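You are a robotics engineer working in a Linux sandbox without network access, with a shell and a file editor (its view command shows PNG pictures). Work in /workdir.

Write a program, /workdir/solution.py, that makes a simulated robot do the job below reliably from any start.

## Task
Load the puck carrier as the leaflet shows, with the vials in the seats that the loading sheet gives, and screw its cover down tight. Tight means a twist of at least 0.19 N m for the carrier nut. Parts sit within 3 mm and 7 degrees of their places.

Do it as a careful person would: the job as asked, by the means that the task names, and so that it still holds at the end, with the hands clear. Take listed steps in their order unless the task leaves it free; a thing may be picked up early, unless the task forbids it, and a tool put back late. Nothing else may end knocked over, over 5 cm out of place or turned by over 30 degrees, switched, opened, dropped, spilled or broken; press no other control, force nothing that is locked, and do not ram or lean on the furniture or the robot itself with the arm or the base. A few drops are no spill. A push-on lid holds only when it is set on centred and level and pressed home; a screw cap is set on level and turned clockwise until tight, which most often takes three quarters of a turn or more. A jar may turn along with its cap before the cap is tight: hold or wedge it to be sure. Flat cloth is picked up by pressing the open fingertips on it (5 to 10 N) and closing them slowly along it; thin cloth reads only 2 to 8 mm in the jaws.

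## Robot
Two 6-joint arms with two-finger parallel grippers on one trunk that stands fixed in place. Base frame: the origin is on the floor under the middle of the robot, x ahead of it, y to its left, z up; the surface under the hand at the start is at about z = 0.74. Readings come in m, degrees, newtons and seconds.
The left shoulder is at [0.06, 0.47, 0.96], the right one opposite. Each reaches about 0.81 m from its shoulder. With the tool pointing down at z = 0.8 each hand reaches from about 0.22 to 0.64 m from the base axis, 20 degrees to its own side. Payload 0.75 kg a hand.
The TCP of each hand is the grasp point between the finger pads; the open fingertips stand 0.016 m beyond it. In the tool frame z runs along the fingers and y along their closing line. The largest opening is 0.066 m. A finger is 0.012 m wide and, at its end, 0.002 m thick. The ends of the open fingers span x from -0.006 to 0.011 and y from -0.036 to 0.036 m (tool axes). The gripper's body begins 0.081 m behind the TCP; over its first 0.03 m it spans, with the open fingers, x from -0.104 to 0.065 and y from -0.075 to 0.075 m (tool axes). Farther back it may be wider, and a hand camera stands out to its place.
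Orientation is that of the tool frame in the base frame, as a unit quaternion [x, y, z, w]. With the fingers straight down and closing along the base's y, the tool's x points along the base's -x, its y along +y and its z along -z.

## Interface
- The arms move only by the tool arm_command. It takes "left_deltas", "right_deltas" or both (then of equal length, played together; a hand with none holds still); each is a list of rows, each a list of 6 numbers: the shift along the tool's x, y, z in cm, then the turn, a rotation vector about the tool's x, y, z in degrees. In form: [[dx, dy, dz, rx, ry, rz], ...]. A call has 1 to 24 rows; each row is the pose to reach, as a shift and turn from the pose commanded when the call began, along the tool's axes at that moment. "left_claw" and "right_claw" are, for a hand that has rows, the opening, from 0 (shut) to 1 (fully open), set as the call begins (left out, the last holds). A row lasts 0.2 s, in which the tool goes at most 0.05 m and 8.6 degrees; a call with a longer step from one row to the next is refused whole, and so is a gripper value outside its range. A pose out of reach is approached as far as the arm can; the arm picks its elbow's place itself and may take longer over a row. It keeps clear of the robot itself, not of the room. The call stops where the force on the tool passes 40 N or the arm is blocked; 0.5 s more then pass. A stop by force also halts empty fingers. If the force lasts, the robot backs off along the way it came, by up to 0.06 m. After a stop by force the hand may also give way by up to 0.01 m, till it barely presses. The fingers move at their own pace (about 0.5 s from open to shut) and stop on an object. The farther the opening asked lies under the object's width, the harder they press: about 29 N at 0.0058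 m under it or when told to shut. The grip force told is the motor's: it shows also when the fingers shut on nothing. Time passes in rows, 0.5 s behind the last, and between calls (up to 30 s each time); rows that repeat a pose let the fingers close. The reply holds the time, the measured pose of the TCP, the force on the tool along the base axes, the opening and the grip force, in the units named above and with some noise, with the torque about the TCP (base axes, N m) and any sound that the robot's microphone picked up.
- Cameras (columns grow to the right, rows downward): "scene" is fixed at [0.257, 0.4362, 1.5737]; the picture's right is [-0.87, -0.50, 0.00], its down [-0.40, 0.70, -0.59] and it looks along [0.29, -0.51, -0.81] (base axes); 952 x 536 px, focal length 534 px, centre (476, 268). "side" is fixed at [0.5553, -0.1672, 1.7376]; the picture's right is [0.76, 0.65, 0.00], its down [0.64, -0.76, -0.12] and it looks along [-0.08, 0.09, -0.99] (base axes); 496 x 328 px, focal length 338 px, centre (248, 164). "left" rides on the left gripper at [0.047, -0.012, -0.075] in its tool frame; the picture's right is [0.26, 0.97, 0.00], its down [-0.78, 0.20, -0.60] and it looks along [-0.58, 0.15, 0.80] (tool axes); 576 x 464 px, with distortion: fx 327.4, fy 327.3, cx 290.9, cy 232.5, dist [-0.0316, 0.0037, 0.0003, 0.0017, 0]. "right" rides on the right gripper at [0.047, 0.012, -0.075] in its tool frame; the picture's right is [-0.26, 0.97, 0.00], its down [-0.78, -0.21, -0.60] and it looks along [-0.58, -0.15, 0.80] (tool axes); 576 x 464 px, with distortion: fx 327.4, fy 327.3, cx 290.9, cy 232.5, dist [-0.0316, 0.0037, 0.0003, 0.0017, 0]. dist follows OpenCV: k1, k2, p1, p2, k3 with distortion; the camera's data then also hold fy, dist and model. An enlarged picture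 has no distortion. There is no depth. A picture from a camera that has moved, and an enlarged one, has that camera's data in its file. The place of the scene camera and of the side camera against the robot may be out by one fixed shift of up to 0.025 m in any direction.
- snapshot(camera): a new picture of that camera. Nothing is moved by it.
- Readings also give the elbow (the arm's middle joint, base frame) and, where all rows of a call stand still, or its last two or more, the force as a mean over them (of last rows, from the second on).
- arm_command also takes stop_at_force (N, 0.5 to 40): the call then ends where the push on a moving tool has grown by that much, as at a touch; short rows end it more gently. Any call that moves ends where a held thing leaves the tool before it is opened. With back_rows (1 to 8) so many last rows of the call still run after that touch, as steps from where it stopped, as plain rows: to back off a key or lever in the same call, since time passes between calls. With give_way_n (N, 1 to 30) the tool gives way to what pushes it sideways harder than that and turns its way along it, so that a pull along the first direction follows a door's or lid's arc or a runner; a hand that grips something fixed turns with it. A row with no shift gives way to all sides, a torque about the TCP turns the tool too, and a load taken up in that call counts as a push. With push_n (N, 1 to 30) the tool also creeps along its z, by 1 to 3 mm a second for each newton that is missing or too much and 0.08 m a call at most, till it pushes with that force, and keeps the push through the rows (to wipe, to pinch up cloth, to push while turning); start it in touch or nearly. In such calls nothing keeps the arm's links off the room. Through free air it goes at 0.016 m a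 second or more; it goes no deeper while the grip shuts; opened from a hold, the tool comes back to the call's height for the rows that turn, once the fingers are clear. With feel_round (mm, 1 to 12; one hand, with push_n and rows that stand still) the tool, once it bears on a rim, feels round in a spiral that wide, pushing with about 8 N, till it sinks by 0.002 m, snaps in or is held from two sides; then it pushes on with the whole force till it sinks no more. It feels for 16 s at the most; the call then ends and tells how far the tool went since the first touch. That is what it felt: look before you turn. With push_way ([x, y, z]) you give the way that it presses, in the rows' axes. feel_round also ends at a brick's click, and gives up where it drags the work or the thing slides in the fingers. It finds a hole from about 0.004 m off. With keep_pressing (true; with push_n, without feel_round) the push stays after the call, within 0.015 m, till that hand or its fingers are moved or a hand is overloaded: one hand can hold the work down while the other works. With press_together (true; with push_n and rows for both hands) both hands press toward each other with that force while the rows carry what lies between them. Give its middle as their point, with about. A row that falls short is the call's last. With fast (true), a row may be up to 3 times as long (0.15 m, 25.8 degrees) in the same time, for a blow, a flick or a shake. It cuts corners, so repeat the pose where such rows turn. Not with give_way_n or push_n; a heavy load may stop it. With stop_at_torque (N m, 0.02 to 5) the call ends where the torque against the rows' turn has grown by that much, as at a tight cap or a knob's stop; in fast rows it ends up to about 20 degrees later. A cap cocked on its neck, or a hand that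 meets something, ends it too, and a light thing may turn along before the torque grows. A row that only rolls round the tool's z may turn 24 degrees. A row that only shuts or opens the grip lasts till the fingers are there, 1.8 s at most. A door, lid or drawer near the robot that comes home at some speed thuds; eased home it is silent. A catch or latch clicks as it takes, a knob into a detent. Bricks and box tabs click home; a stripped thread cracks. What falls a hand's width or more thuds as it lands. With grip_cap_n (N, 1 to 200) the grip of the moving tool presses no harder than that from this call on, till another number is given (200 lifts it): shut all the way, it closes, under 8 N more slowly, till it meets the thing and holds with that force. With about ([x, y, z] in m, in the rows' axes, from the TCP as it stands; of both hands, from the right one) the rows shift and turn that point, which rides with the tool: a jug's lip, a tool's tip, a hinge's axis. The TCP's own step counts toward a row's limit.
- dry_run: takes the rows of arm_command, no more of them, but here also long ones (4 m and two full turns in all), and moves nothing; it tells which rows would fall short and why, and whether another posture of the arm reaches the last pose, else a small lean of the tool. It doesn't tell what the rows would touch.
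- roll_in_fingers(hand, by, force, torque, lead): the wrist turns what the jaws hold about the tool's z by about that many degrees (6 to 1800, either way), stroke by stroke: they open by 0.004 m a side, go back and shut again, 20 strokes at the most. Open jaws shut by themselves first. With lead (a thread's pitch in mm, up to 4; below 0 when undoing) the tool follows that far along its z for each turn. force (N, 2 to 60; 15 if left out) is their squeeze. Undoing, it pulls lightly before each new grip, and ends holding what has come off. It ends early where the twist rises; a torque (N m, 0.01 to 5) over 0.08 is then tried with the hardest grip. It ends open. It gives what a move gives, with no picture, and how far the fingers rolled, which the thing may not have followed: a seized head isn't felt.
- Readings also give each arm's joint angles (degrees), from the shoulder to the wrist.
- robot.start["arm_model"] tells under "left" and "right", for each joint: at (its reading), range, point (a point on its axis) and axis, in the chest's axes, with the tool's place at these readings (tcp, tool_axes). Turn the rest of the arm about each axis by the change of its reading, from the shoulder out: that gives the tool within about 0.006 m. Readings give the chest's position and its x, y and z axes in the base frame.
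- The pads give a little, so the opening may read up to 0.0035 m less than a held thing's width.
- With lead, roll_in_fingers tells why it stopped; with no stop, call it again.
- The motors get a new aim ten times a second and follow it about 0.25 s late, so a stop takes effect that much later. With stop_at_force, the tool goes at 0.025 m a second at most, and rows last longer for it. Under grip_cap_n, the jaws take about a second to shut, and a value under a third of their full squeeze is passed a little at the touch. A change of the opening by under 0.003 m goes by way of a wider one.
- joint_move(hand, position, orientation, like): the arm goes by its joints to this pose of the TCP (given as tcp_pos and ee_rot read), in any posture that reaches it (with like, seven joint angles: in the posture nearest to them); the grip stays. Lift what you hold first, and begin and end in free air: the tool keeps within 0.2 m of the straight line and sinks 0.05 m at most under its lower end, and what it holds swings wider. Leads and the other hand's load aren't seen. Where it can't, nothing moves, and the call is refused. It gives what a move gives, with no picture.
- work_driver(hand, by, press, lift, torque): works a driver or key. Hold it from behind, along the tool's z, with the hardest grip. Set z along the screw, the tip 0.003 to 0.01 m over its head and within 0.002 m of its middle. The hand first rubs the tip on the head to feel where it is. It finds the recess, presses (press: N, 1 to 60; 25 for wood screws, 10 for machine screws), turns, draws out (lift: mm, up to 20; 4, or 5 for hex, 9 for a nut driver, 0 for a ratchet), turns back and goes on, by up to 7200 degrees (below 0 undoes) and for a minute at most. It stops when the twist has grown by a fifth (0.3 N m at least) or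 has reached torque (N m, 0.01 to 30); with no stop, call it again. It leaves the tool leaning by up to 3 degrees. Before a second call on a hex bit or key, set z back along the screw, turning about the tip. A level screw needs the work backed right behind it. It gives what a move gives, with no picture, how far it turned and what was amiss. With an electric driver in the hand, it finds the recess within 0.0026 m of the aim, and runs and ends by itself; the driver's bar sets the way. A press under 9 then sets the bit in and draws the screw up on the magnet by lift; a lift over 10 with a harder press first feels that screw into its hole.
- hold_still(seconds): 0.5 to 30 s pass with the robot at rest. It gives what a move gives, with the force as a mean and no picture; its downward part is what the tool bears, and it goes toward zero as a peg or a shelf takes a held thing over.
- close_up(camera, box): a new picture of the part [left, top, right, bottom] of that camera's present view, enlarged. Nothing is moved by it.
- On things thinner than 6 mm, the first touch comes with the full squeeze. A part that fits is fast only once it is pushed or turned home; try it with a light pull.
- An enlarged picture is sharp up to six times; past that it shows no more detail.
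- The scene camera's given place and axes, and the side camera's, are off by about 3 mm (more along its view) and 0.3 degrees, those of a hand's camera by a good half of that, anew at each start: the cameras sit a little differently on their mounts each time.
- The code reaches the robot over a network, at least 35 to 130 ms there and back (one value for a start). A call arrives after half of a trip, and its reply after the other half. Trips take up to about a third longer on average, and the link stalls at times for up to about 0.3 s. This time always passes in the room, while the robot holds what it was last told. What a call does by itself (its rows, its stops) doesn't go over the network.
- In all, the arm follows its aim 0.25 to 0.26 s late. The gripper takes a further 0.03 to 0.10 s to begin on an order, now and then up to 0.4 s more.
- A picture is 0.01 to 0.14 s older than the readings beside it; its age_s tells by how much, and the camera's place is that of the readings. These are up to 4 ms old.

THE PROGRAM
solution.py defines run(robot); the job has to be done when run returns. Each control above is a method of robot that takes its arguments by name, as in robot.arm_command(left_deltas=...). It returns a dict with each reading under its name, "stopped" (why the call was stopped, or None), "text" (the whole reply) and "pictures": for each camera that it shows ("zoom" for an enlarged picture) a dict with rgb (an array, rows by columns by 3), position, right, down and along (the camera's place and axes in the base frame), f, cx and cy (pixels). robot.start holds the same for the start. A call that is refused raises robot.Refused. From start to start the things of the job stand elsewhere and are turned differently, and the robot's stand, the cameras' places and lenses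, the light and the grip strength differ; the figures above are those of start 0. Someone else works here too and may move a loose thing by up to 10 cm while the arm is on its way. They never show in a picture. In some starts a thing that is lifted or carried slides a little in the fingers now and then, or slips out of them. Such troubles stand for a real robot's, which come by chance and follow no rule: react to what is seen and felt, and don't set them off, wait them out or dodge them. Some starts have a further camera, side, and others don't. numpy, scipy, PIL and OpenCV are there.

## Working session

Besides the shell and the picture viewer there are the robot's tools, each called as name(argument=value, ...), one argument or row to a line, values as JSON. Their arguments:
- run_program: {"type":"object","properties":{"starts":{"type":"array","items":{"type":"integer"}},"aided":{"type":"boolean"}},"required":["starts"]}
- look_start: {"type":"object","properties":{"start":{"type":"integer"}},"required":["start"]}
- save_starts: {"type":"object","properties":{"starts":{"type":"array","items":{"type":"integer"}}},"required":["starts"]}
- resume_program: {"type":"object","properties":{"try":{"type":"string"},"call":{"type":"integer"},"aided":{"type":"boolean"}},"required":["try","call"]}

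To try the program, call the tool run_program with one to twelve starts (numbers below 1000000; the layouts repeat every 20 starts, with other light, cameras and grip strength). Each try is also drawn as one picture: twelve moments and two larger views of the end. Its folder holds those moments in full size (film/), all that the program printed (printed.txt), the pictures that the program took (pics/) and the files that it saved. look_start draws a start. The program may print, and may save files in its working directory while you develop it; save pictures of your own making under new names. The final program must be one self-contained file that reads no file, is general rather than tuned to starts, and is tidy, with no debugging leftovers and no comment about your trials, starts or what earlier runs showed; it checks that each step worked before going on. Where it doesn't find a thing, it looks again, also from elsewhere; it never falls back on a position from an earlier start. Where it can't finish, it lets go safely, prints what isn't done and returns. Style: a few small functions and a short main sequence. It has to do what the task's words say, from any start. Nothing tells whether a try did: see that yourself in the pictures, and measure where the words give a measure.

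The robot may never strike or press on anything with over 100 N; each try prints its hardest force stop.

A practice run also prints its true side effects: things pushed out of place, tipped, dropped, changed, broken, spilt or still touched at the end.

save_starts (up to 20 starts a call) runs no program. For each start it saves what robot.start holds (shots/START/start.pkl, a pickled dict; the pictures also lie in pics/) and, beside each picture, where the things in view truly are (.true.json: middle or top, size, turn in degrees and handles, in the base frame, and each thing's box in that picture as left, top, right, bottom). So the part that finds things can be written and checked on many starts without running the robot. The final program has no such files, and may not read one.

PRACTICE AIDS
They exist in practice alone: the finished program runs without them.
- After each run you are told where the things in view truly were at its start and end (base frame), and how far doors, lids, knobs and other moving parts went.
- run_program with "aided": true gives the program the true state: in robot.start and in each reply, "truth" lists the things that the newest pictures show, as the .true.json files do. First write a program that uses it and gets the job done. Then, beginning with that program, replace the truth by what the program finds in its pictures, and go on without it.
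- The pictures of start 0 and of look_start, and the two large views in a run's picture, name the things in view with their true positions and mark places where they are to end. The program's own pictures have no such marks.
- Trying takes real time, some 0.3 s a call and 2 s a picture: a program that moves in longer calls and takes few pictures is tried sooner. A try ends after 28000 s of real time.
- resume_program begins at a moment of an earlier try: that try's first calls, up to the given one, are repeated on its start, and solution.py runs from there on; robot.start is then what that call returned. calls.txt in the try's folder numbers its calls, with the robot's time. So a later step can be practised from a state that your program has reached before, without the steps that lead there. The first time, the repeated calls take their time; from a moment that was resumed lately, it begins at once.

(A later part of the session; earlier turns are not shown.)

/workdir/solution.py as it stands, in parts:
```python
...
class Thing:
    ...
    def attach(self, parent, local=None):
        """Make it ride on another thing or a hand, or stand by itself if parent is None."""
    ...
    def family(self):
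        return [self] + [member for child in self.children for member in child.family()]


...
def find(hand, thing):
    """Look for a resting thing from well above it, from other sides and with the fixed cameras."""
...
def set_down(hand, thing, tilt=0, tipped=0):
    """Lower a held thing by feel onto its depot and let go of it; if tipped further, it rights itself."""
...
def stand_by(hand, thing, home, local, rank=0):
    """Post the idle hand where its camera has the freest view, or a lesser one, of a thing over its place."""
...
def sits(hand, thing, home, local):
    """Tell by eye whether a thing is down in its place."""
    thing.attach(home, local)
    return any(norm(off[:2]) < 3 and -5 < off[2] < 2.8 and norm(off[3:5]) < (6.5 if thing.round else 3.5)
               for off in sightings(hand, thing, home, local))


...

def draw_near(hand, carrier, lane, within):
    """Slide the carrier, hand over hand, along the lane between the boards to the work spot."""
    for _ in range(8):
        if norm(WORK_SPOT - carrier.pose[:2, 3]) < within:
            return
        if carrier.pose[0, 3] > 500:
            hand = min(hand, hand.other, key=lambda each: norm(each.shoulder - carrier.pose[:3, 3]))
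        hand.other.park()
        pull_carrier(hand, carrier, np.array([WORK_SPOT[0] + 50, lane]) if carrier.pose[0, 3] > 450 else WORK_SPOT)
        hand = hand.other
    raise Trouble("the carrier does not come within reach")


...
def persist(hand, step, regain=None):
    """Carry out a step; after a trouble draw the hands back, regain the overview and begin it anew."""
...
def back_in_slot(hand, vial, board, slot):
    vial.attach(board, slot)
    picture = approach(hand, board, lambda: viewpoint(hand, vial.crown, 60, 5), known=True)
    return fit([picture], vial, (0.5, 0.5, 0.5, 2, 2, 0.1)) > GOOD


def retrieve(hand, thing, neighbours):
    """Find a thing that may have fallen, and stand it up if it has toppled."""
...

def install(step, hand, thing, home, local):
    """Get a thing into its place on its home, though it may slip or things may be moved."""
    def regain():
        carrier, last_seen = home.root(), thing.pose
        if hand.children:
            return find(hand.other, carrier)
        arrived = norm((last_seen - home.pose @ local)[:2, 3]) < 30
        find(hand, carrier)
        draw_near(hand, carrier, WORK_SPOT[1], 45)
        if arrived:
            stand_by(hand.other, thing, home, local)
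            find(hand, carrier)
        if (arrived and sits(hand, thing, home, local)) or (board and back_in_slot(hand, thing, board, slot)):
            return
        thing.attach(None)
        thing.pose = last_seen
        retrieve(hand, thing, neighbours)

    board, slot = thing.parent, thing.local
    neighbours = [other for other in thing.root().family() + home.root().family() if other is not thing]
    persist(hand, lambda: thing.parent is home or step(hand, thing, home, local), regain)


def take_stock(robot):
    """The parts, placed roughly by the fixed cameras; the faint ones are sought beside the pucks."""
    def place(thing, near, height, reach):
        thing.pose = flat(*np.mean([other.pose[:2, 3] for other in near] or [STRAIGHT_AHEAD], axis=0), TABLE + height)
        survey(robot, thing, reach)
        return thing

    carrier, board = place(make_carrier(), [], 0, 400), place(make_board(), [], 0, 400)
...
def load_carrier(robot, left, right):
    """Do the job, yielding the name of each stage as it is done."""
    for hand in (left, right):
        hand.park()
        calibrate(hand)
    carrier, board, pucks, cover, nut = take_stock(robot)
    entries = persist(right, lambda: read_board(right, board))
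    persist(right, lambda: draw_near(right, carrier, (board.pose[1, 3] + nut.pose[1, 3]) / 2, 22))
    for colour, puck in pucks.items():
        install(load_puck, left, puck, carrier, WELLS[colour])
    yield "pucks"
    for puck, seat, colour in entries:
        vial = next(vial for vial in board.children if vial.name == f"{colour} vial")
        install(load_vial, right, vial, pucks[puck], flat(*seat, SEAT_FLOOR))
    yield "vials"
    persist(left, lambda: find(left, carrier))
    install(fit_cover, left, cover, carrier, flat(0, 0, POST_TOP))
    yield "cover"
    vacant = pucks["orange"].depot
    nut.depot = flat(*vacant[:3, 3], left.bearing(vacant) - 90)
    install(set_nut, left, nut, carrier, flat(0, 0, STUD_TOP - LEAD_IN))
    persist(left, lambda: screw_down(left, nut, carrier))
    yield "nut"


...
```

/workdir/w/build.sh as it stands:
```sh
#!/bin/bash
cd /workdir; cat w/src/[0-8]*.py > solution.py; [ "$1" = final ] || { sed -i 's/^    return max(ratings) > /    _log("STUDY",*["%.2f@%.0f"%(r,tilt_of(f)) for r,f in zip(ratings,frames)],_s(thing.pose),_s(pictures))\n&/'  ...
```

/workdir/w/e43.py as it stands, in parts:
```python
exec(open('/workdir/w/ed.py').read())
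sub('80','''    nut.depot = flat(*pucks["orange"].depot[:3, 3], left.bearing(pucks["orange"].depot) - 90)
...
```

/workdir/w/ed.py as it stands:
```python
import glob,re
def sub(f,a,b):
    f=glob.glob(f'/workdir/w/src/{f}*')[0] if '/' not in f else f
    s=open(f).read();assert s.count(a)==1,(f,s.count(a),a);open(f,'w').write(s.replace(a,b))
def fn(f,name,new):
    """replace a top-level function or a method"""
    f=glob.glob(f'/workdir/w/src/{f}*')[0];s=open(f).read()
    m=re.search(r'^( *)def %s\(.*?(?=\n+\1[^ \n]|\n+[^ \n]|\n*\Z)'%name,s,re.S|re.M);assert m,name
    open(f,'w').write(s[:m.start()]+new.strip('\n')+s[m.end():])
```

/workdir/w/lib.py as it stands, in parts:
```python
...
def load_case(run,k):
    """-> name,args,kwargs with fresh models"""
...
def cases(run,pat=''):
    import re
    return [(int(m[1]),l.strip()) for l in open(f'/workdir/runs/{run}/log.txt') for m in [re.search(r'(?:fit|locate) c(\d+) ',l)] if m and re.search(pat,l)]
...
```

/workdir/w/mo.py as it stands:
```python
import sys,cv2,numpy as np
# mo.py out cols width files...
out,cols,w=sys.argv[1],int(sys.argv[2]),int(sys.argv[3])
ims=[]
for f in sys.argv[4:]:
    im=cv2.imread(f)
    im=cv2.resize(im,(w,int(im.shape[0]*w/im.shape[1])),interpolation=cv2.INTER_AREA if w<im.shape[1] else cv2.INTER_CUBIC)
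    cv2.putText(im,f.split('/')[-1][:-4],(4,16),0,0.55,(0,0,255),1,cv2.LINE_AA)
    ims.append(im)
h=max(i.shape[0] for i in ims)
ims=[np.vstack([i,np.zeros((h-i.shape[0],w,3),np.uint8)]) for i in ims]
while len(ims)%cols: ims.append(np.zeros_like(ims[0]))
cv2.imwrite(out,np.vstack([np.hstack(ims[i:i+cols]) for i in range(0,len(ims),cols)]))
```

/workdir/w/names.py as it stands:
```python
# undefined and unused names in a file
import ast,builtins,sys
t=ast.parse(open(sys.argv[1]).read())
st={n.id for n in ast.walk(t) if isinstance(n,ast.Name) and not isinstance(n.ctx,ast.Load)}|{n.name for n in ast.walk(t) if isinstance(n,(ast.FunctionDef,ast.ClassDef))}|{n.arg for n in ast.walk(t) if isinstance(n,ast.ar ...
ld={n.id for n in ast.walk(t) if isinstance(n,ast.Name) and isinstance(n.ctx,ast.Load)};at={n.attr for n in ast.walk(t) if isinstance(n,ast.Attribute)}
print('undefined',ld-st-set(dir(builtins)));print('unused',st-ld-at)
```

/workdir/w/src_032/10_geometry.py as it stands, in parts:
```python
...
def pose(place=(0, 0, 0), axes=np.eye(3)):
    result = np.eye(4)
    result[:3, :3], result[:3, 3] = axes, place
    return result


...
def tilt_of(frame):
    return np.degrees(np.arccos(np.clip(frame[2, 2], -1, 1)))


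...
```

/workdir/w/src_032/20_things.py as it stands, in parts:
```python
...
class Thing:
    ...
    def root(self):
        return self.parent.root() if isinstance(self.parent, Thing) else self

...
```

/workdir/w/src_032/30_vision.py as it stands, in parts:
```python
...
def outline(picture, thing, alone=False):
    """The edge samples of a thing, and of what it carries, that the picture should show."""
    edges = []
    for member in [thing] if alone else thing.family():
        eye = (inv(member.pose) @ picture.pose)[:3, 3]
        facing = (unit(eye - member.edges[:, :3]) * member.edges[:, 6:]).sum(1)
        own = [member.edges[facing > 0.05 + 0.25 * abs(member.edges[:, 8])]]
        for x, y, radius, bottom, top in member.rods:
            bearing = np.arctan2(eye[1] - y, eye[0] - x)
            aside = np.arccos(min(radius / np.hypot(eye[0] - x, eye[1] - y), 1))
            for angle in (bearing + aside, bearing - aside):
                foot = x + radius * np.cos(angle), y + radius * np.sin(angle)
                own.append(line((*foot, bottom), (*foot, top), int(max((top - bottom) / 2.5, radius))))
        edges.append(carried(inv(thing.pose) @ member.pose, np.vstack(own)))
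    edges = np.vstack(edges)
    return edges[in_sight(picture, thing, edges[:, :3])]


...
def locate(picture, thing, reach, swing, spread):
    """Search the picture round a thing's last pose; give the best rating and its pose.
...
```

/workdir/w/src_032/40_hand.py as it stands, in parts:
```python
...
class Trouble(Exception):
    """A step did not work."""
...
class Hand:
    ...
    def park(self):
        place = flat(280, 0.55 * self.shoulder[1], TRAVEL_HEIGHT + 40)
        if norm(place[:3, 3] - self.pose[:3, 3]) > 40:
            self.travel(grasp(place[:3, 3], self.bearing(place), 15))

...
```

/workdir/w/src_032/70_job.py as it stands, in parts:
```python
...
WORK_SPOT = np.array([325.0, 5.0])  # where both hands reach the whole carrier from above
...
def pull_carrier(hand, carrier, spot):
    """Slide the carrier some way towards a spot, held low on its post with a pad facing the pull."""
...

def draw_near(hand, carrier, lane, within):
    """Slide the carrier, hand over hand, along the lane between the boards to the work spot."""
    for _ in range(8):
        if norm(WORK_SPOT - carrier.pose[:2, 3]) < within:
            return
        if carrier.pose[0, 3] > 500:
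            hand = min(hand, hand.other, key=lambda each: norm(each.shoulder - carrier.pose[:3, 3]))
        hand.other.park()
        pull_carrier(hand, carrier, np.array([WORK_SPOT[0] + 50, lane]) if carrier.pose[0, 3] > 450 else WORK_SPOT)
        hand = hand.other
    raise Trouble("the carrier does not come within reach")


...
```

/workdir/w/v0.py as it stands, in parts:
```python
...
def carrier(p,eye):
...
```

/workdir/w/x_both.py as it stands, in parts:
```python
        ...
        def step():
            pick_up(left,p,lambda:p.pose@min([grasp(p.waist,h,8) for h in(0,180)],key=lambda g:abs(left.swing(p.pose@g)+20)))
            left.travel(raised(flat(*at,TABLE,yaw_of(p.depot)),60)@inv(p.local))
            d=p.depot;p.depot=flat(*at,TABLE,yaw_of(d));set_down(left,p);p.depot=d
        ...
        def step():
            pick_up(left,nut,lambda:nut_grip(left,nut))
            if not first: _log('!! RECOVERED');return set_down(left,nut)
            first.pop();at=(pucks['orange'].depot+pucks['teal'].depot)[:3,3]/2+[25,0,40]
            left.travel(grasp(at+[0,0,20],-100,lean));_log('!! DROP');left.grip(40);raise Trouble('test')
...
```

```bash
cd /workdir; g(){ awk -v a=$2 -v b=$3 '$1>=a && $1<=b' runs/$1/log.txt | grep -E 'locate.*carrier|fit.*puck|-> \[|!!|steer|get_thr' | sed 's/locate //; s/  */ /g; s/ pl .*//; s/ d \[.*//' | awk '/ fit /{printf "%s ",$7;next}{print}' | cut -c1-130; }; g 032_start66 186 207; echo; g 032_start64 255 280 | tail -12
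```

```text
 187.3 steer [3.8 1.6 -4.2] left [0.6 0.5 0.4] F [1.5 -2.2 -1.0] w 57.8
 187.3 c93 P37 carrier (45, 12) r=0.65 [323.7 23.2 745.2 -88.2 0.4]
r=0.69  187.3 -> [-0.0 -0.6 -2.0 -0.5 -0.5 -1.6]
 189.6 steer [1.2 -1.6 0.0] left [0.3 0.9 -0.8] F [2.4 -4.2 -3.2] w 57.8
 189.6 c97 P38 carrier (45, 12) r=0.65 [324.0 23.4 745.3 -88.2 0.4]
r=0.68  189.6 -> [0.4 0.1 -0.1 0.1 -0.3 0.2]
 191.0 steer [-0.0 0.4 -3.5] left [-0.6 1.0 -0.4] F [2.1 -4.1 -2.5] w 57.8
 191.8 steer [-0.6 1.0 -3.5] left [0.7 -1.2 1.6] F [3.5 -3.7 -2.5] w 57.8
 191.8 c101 P39 carrier (45, 12) r=0.66 [324.2 23.7 745.3 -88.2 0.5]
r=0.68  191.8 -> [-1.2 -1.1 -5.4 0.1 -1.0 0.4]
 191.8 get_through left teal puck carrier [44.5 0.0 58.0 0.0 0.0] True
 191.8 c105 P40 carrier (45, 12) r=0.65 [324.2 23.6 745.4 -88.2 0.4]
r=0.67  191.8 -> [-3.3 -1.3 3.4 0.1 -1.0 0.5]
 194.0 steer [1.0 -3.4 -3.4] left [-0.5 0.9 -6.7] F [-1.9 3.4 -1.8] w 57.8
 194.9 steer [-0.5 0.9 -6.7] left [-0.6 -0.2 -2.0] F [0.3 4.9 5.3] w 57.9
 195.7 steer [-0.6 -0.2 -2.0] left [-0.6 -0.6 0.2] F [-0.9 3.2 5.0] w 57.9
 195.7 c109 P41 carrier (45, 12) r=0.62 [324.3 23.3 745.7 -88.3 0.4]
r=0.00 r=0.17 r=0.00 r=0.16 r=0.00  201.1 c121 P42 carrier (45, 12) r=0.58 [321.3 23.6 742.4 -87.8 0.1]
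r=0.00 r=0.20 r=0.00 r=0.17 r=0.00  206.3 c133 P43 carrier (45, 12) r=0.53 [320.9 24.7 742.8 -87.7 0.2]
r=0.00 r=0.20 r=0.00 r=0.22 r=0.00  206.3 !! Trouble('the teal puck is not to be seen at its place')

 261.0 steer [0.6 -0.3 1.6] left [0.5 0.4 -0.2] F [-2.3 4.1 -1.2] w 57.9
 261.0 c121 P49 carrier (45, 12) r=0.28 [298.4 -1.6 744.5 -137.2 2.8]
 263.6 c122 P50 carrier (45, 12) r=0.26 [294.0 -22.1 754.5 -136.9 4.8]
 267.0 c123 P51 carrier (45, 12) r=0.33 [300.0 -12.4 752.8 -134.5 2.0]
r=0.65  267.0 -> [-3.9 -5.8 -8.3 4.1 3.6 -2.8]
 269.9 steer [0.9 -6.9 8.3] left [-0.0 -5.4 4.7] F [-3.0 9.3 -2.4] w 57.9
 270.9 steer [-0.0 -5.4 4.7] left [-1.4 -2.7 1.3] F [-3.6 12.5 -2.2] w 57.9
 271.7 steer [-1.4 -2.7 0.0] left [-2.0 -1.9 -0.8] F [-2.8 13.7 -1.9] w 57.9
 272.5 c127 P52 carrier (45, 12) r=0.26 [304.5 -4.4 744.0 -132.5 1.7]
 275.9 c128 P53 carrier (45, 12) r=0.13 [302.3 -1.1 737.3 -141.1 1.3]
 279.2 c129 P54 carrier (45, 12) r=0.27 [306.4 -2.1 743.7 -133.3 1.4]
 279.2 !! Trouble('the teal puck is not to be seen at its place')
```

```bash
cd /workdir; python3 w/mo.py w/a.png 3 420 runs/032_start66/raw/040.png runs/032_start66/raw/041.png runs/032_start66/raw/043.png runs/032_start64/ov/049.jpg runs/032_start64/ov/050.jpg runs/032_start64/ov/052.jpg
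```

```text
(no output)
```

View /workdir/w/a.png

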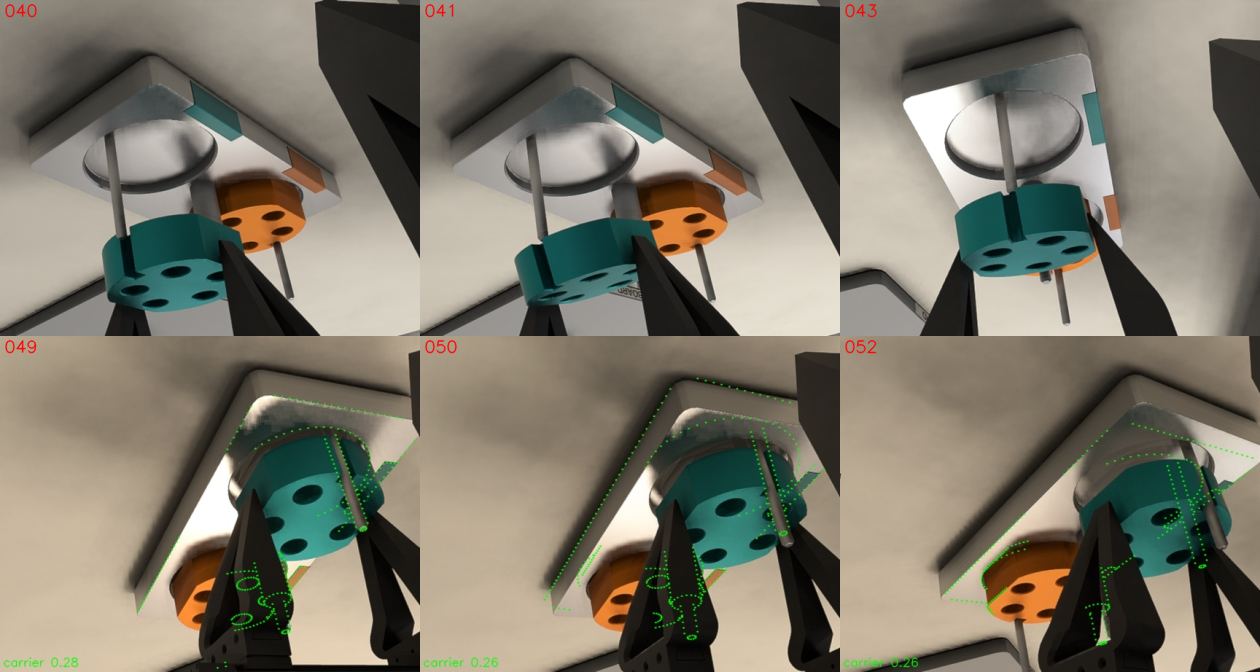

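```bash
cd /workdir; cat > w/e44.py <<'EOF'
exec(open('/workdir/w/ed.py').read())
sub('30','facing > 0.05 + 0.25 * abs(member.edges[:, 8])','facing > 0.05 + 0.25 * member.round * abs(member.edges[:, 8])')
fn('70','draw_near','''def near_enough(carrier):
    """Whether the carrier stands at the work spot; the fuller it is, the more it is left in peace."""
    return norm(WORK_SPOT - carrier.pose[:2, 3]) < (25, 47, 60, 70, 70)[len(carrier.children)]


def draw_near(hand, carrier, lane=WORK_SPOT[1]):
    """Slide the carrier, hand over hand, along the lane between the boards to the work spot."""
    for _ in range(8):
        if near_enough(carrier):
            return
        if carrier.pose[0, 3] > 500:
            hand = min(hand, hand.other, key=lambda each: norm(each.shoulder - carrier.pose[:3, 3]))
        hand.other.park()
        pull_carrier(hand, carrier, np.array([WORK_SPOT[0] + 50, lane]) if carrier.pose[0, 3] > 450 else WORK_SPOT)
        hand = hand.other
    raise Trouble("the carrier does not come within reach")
''')
EOF
cat > w/t32.py <<'EOF'
exec(open('/workdir/w/lib.py').read())
for run,a,b in (('032_start66',109,146),('032_start71',95,105)):
  for k,l in cases(run,r'locate.*teal puck'):
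    if a<=k<=b:
        n,A,kw=load_case(run,k);r,F=locate(*A,**kw);print(k,l.split(' r=')[1][:4],'-> %.2f'%r,F[:3,3].round(1),'%.1f'%tilt_of(F))
D={}
for run in sorted(glob.glob('runs/03[12]_*')):
    for l in open(run+'/log.txt'):
        if ' install ' in l:
            n,A,kw=load_case(run[5:],int(l.split()[-1][1:]));c=A[2].root()
            D.setdefault(len(c.children),[]).append(norm(WORK_SPOT-c.pose[:2,3]))
for k,v in D.items(): print(k,np.percentile(v,[0,50,90,100]))
EOF
python3 - <<'EOF'
exec(open('/workdir/w/ed.py').read())
sub('30','facing > 0.05 + 0.25 * abs(member.edges[:, 8])','facing > 0.05 + 0.25 * member.round * abs(member.edges[:, 8])')
EOF
python3 w/t32.py
```

```text
111 0.17 -> 0.62 [306.4 -23.7 803.5] 13.5
113 0.17 -> 0.17 [293.5 -30.6 799.3] 10.2
115 0.00 -> 0.63 [306.1 -24.  803.6] 13.6
117 0.17 -> 0.17 [301.5 -18.3 795. ] 14.7
119 0.00 -> 0.63 [306.1 -24.  803.6] 13.6
123 0.68 -> 0.67 [304.8 -25.6 804.2] 14.0
125 0.20 -> 0.20 [291.5 -45.9 809.3] 4.2
127 0.00 -> 0.67 [304.8 -25.6 804.2] 14.1
129 0.17 -> 0.17 [314.1  -8.  793.6] 18.7
131 0.00 -> 0.68 [304.9 -25.6 804.2] 14.1
135 0.50 -> 0.44 [305.4 -23.9 804.4] 10.9
137 0.21 -> 0.21 [303.1 -30.5 809.3] 9.0
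139 0.00 -> 0.73 [305.7 -24.3 802.8] 13.9
141 0.22 -> 0.22 [305.  -18.8 799.5] 20.0
143 0.00 -> 0.73 [305.7 -24.3 802.8] 13.9
95 0.18 -> 0.20 [ 326.3 -100.1  835.3] 7.1
97 0.00 -> 0.19 [298.6 -98.5 850.4] 14.4
99 0.12 -> 0.19 [ 322.  -112.1  842.3] 12.2
101 0.00 -> 0.18 [296.7 -99.6 853.3] 16.1
103 0.12 -> 0.16 [331.5 -99.7 844.9] 23.4
0 [13.69 20.47 21.44 21.97]
1 [12.73 21.04 22.95 77.03]
2 [ 3.01 18.03 24.07 30.74]
3 [10.79 20.91 22.66 27.37]
```

```bash
cd /workdir; cat > w/e44.py <<'EOF'
exec(open('/workdir/w/ed.py').read())
sub('70','''def draw_near(hand, carrier, lane, within):
    """Slide the carrier, hand over hand, along the lane between the boards to the work spot."""
    for _ in range(8):
        if norm(WORK_SPOT - carrier.pose[:2, 3]) < within:
            return
''','''def needs_drawing(carrier, within=45):
    """Whether the carrier is off the work spot and its post, not yet under the cover, can be gripped."""
    return norm(WORK_SPOT - carrier.pose[:2, 3]) > within and all(part.name != "cover" for part in carrier.children)


def draw_near(hand, carrier, lane=WORK_SPOT[1], within=45):
    """Slide the carrier, hand over hand, along the lane between the boards to the work spot."""
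    for _ in range(8):
        if not needs_drawing(carrier, within):
            return
''')
fn('80','install','''def install(step, hand, thing, home, local):
    """Get a thing into its place on its home, though it may slip or things may be moved."""
    def attempt():
        draw_near(hand, carrier)
        if thing.parent is not home:
            step(hand, thing, home, local)

    def regain():
        if hand.children:
            find(hand.other, carrier)
            if not needs_drawing(carrier):
                return
            set_down(hand, thing)
        last_seen = thing.pose
        arrived = norm((last_seen - home.pose @ local)[:2, 3]) < 30
        find(hand, carrier)
        draw_near(hand, carrier)
        if arrived:
            stand_by(hand.other, thing, home, local)
            find(hand, carrier)
        if (arrived and sits(hand, thing, home, local)) or (board and back_in_slot(hand, thing, board, slot)):
            return
        thing.attach(None)
        thing.pose = last_seen
        retrieve(hand, thing, neighbours)

    carrier, board, slot = home.root(), thing.parent, thing.local
    neighbours = [other for other in thing.root().family() + carrier.family() if other is not thing]
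    persist(hand, attempt, regain)
''')
sub('80','(board.pose[1, 3] + nut.pose[1, 3]) / 2, 22))','(board.pose[1, 3] + nut.pose[1, 3]) / 2, within=22))')
EOF
python3 w/e44.py; w/build.sh final; awk 'length>120' solution.py; python3 w/names.py solution.py; w/build.sh
```

```text
undefined set()
unused {'_', 'run', '__init__'}
```

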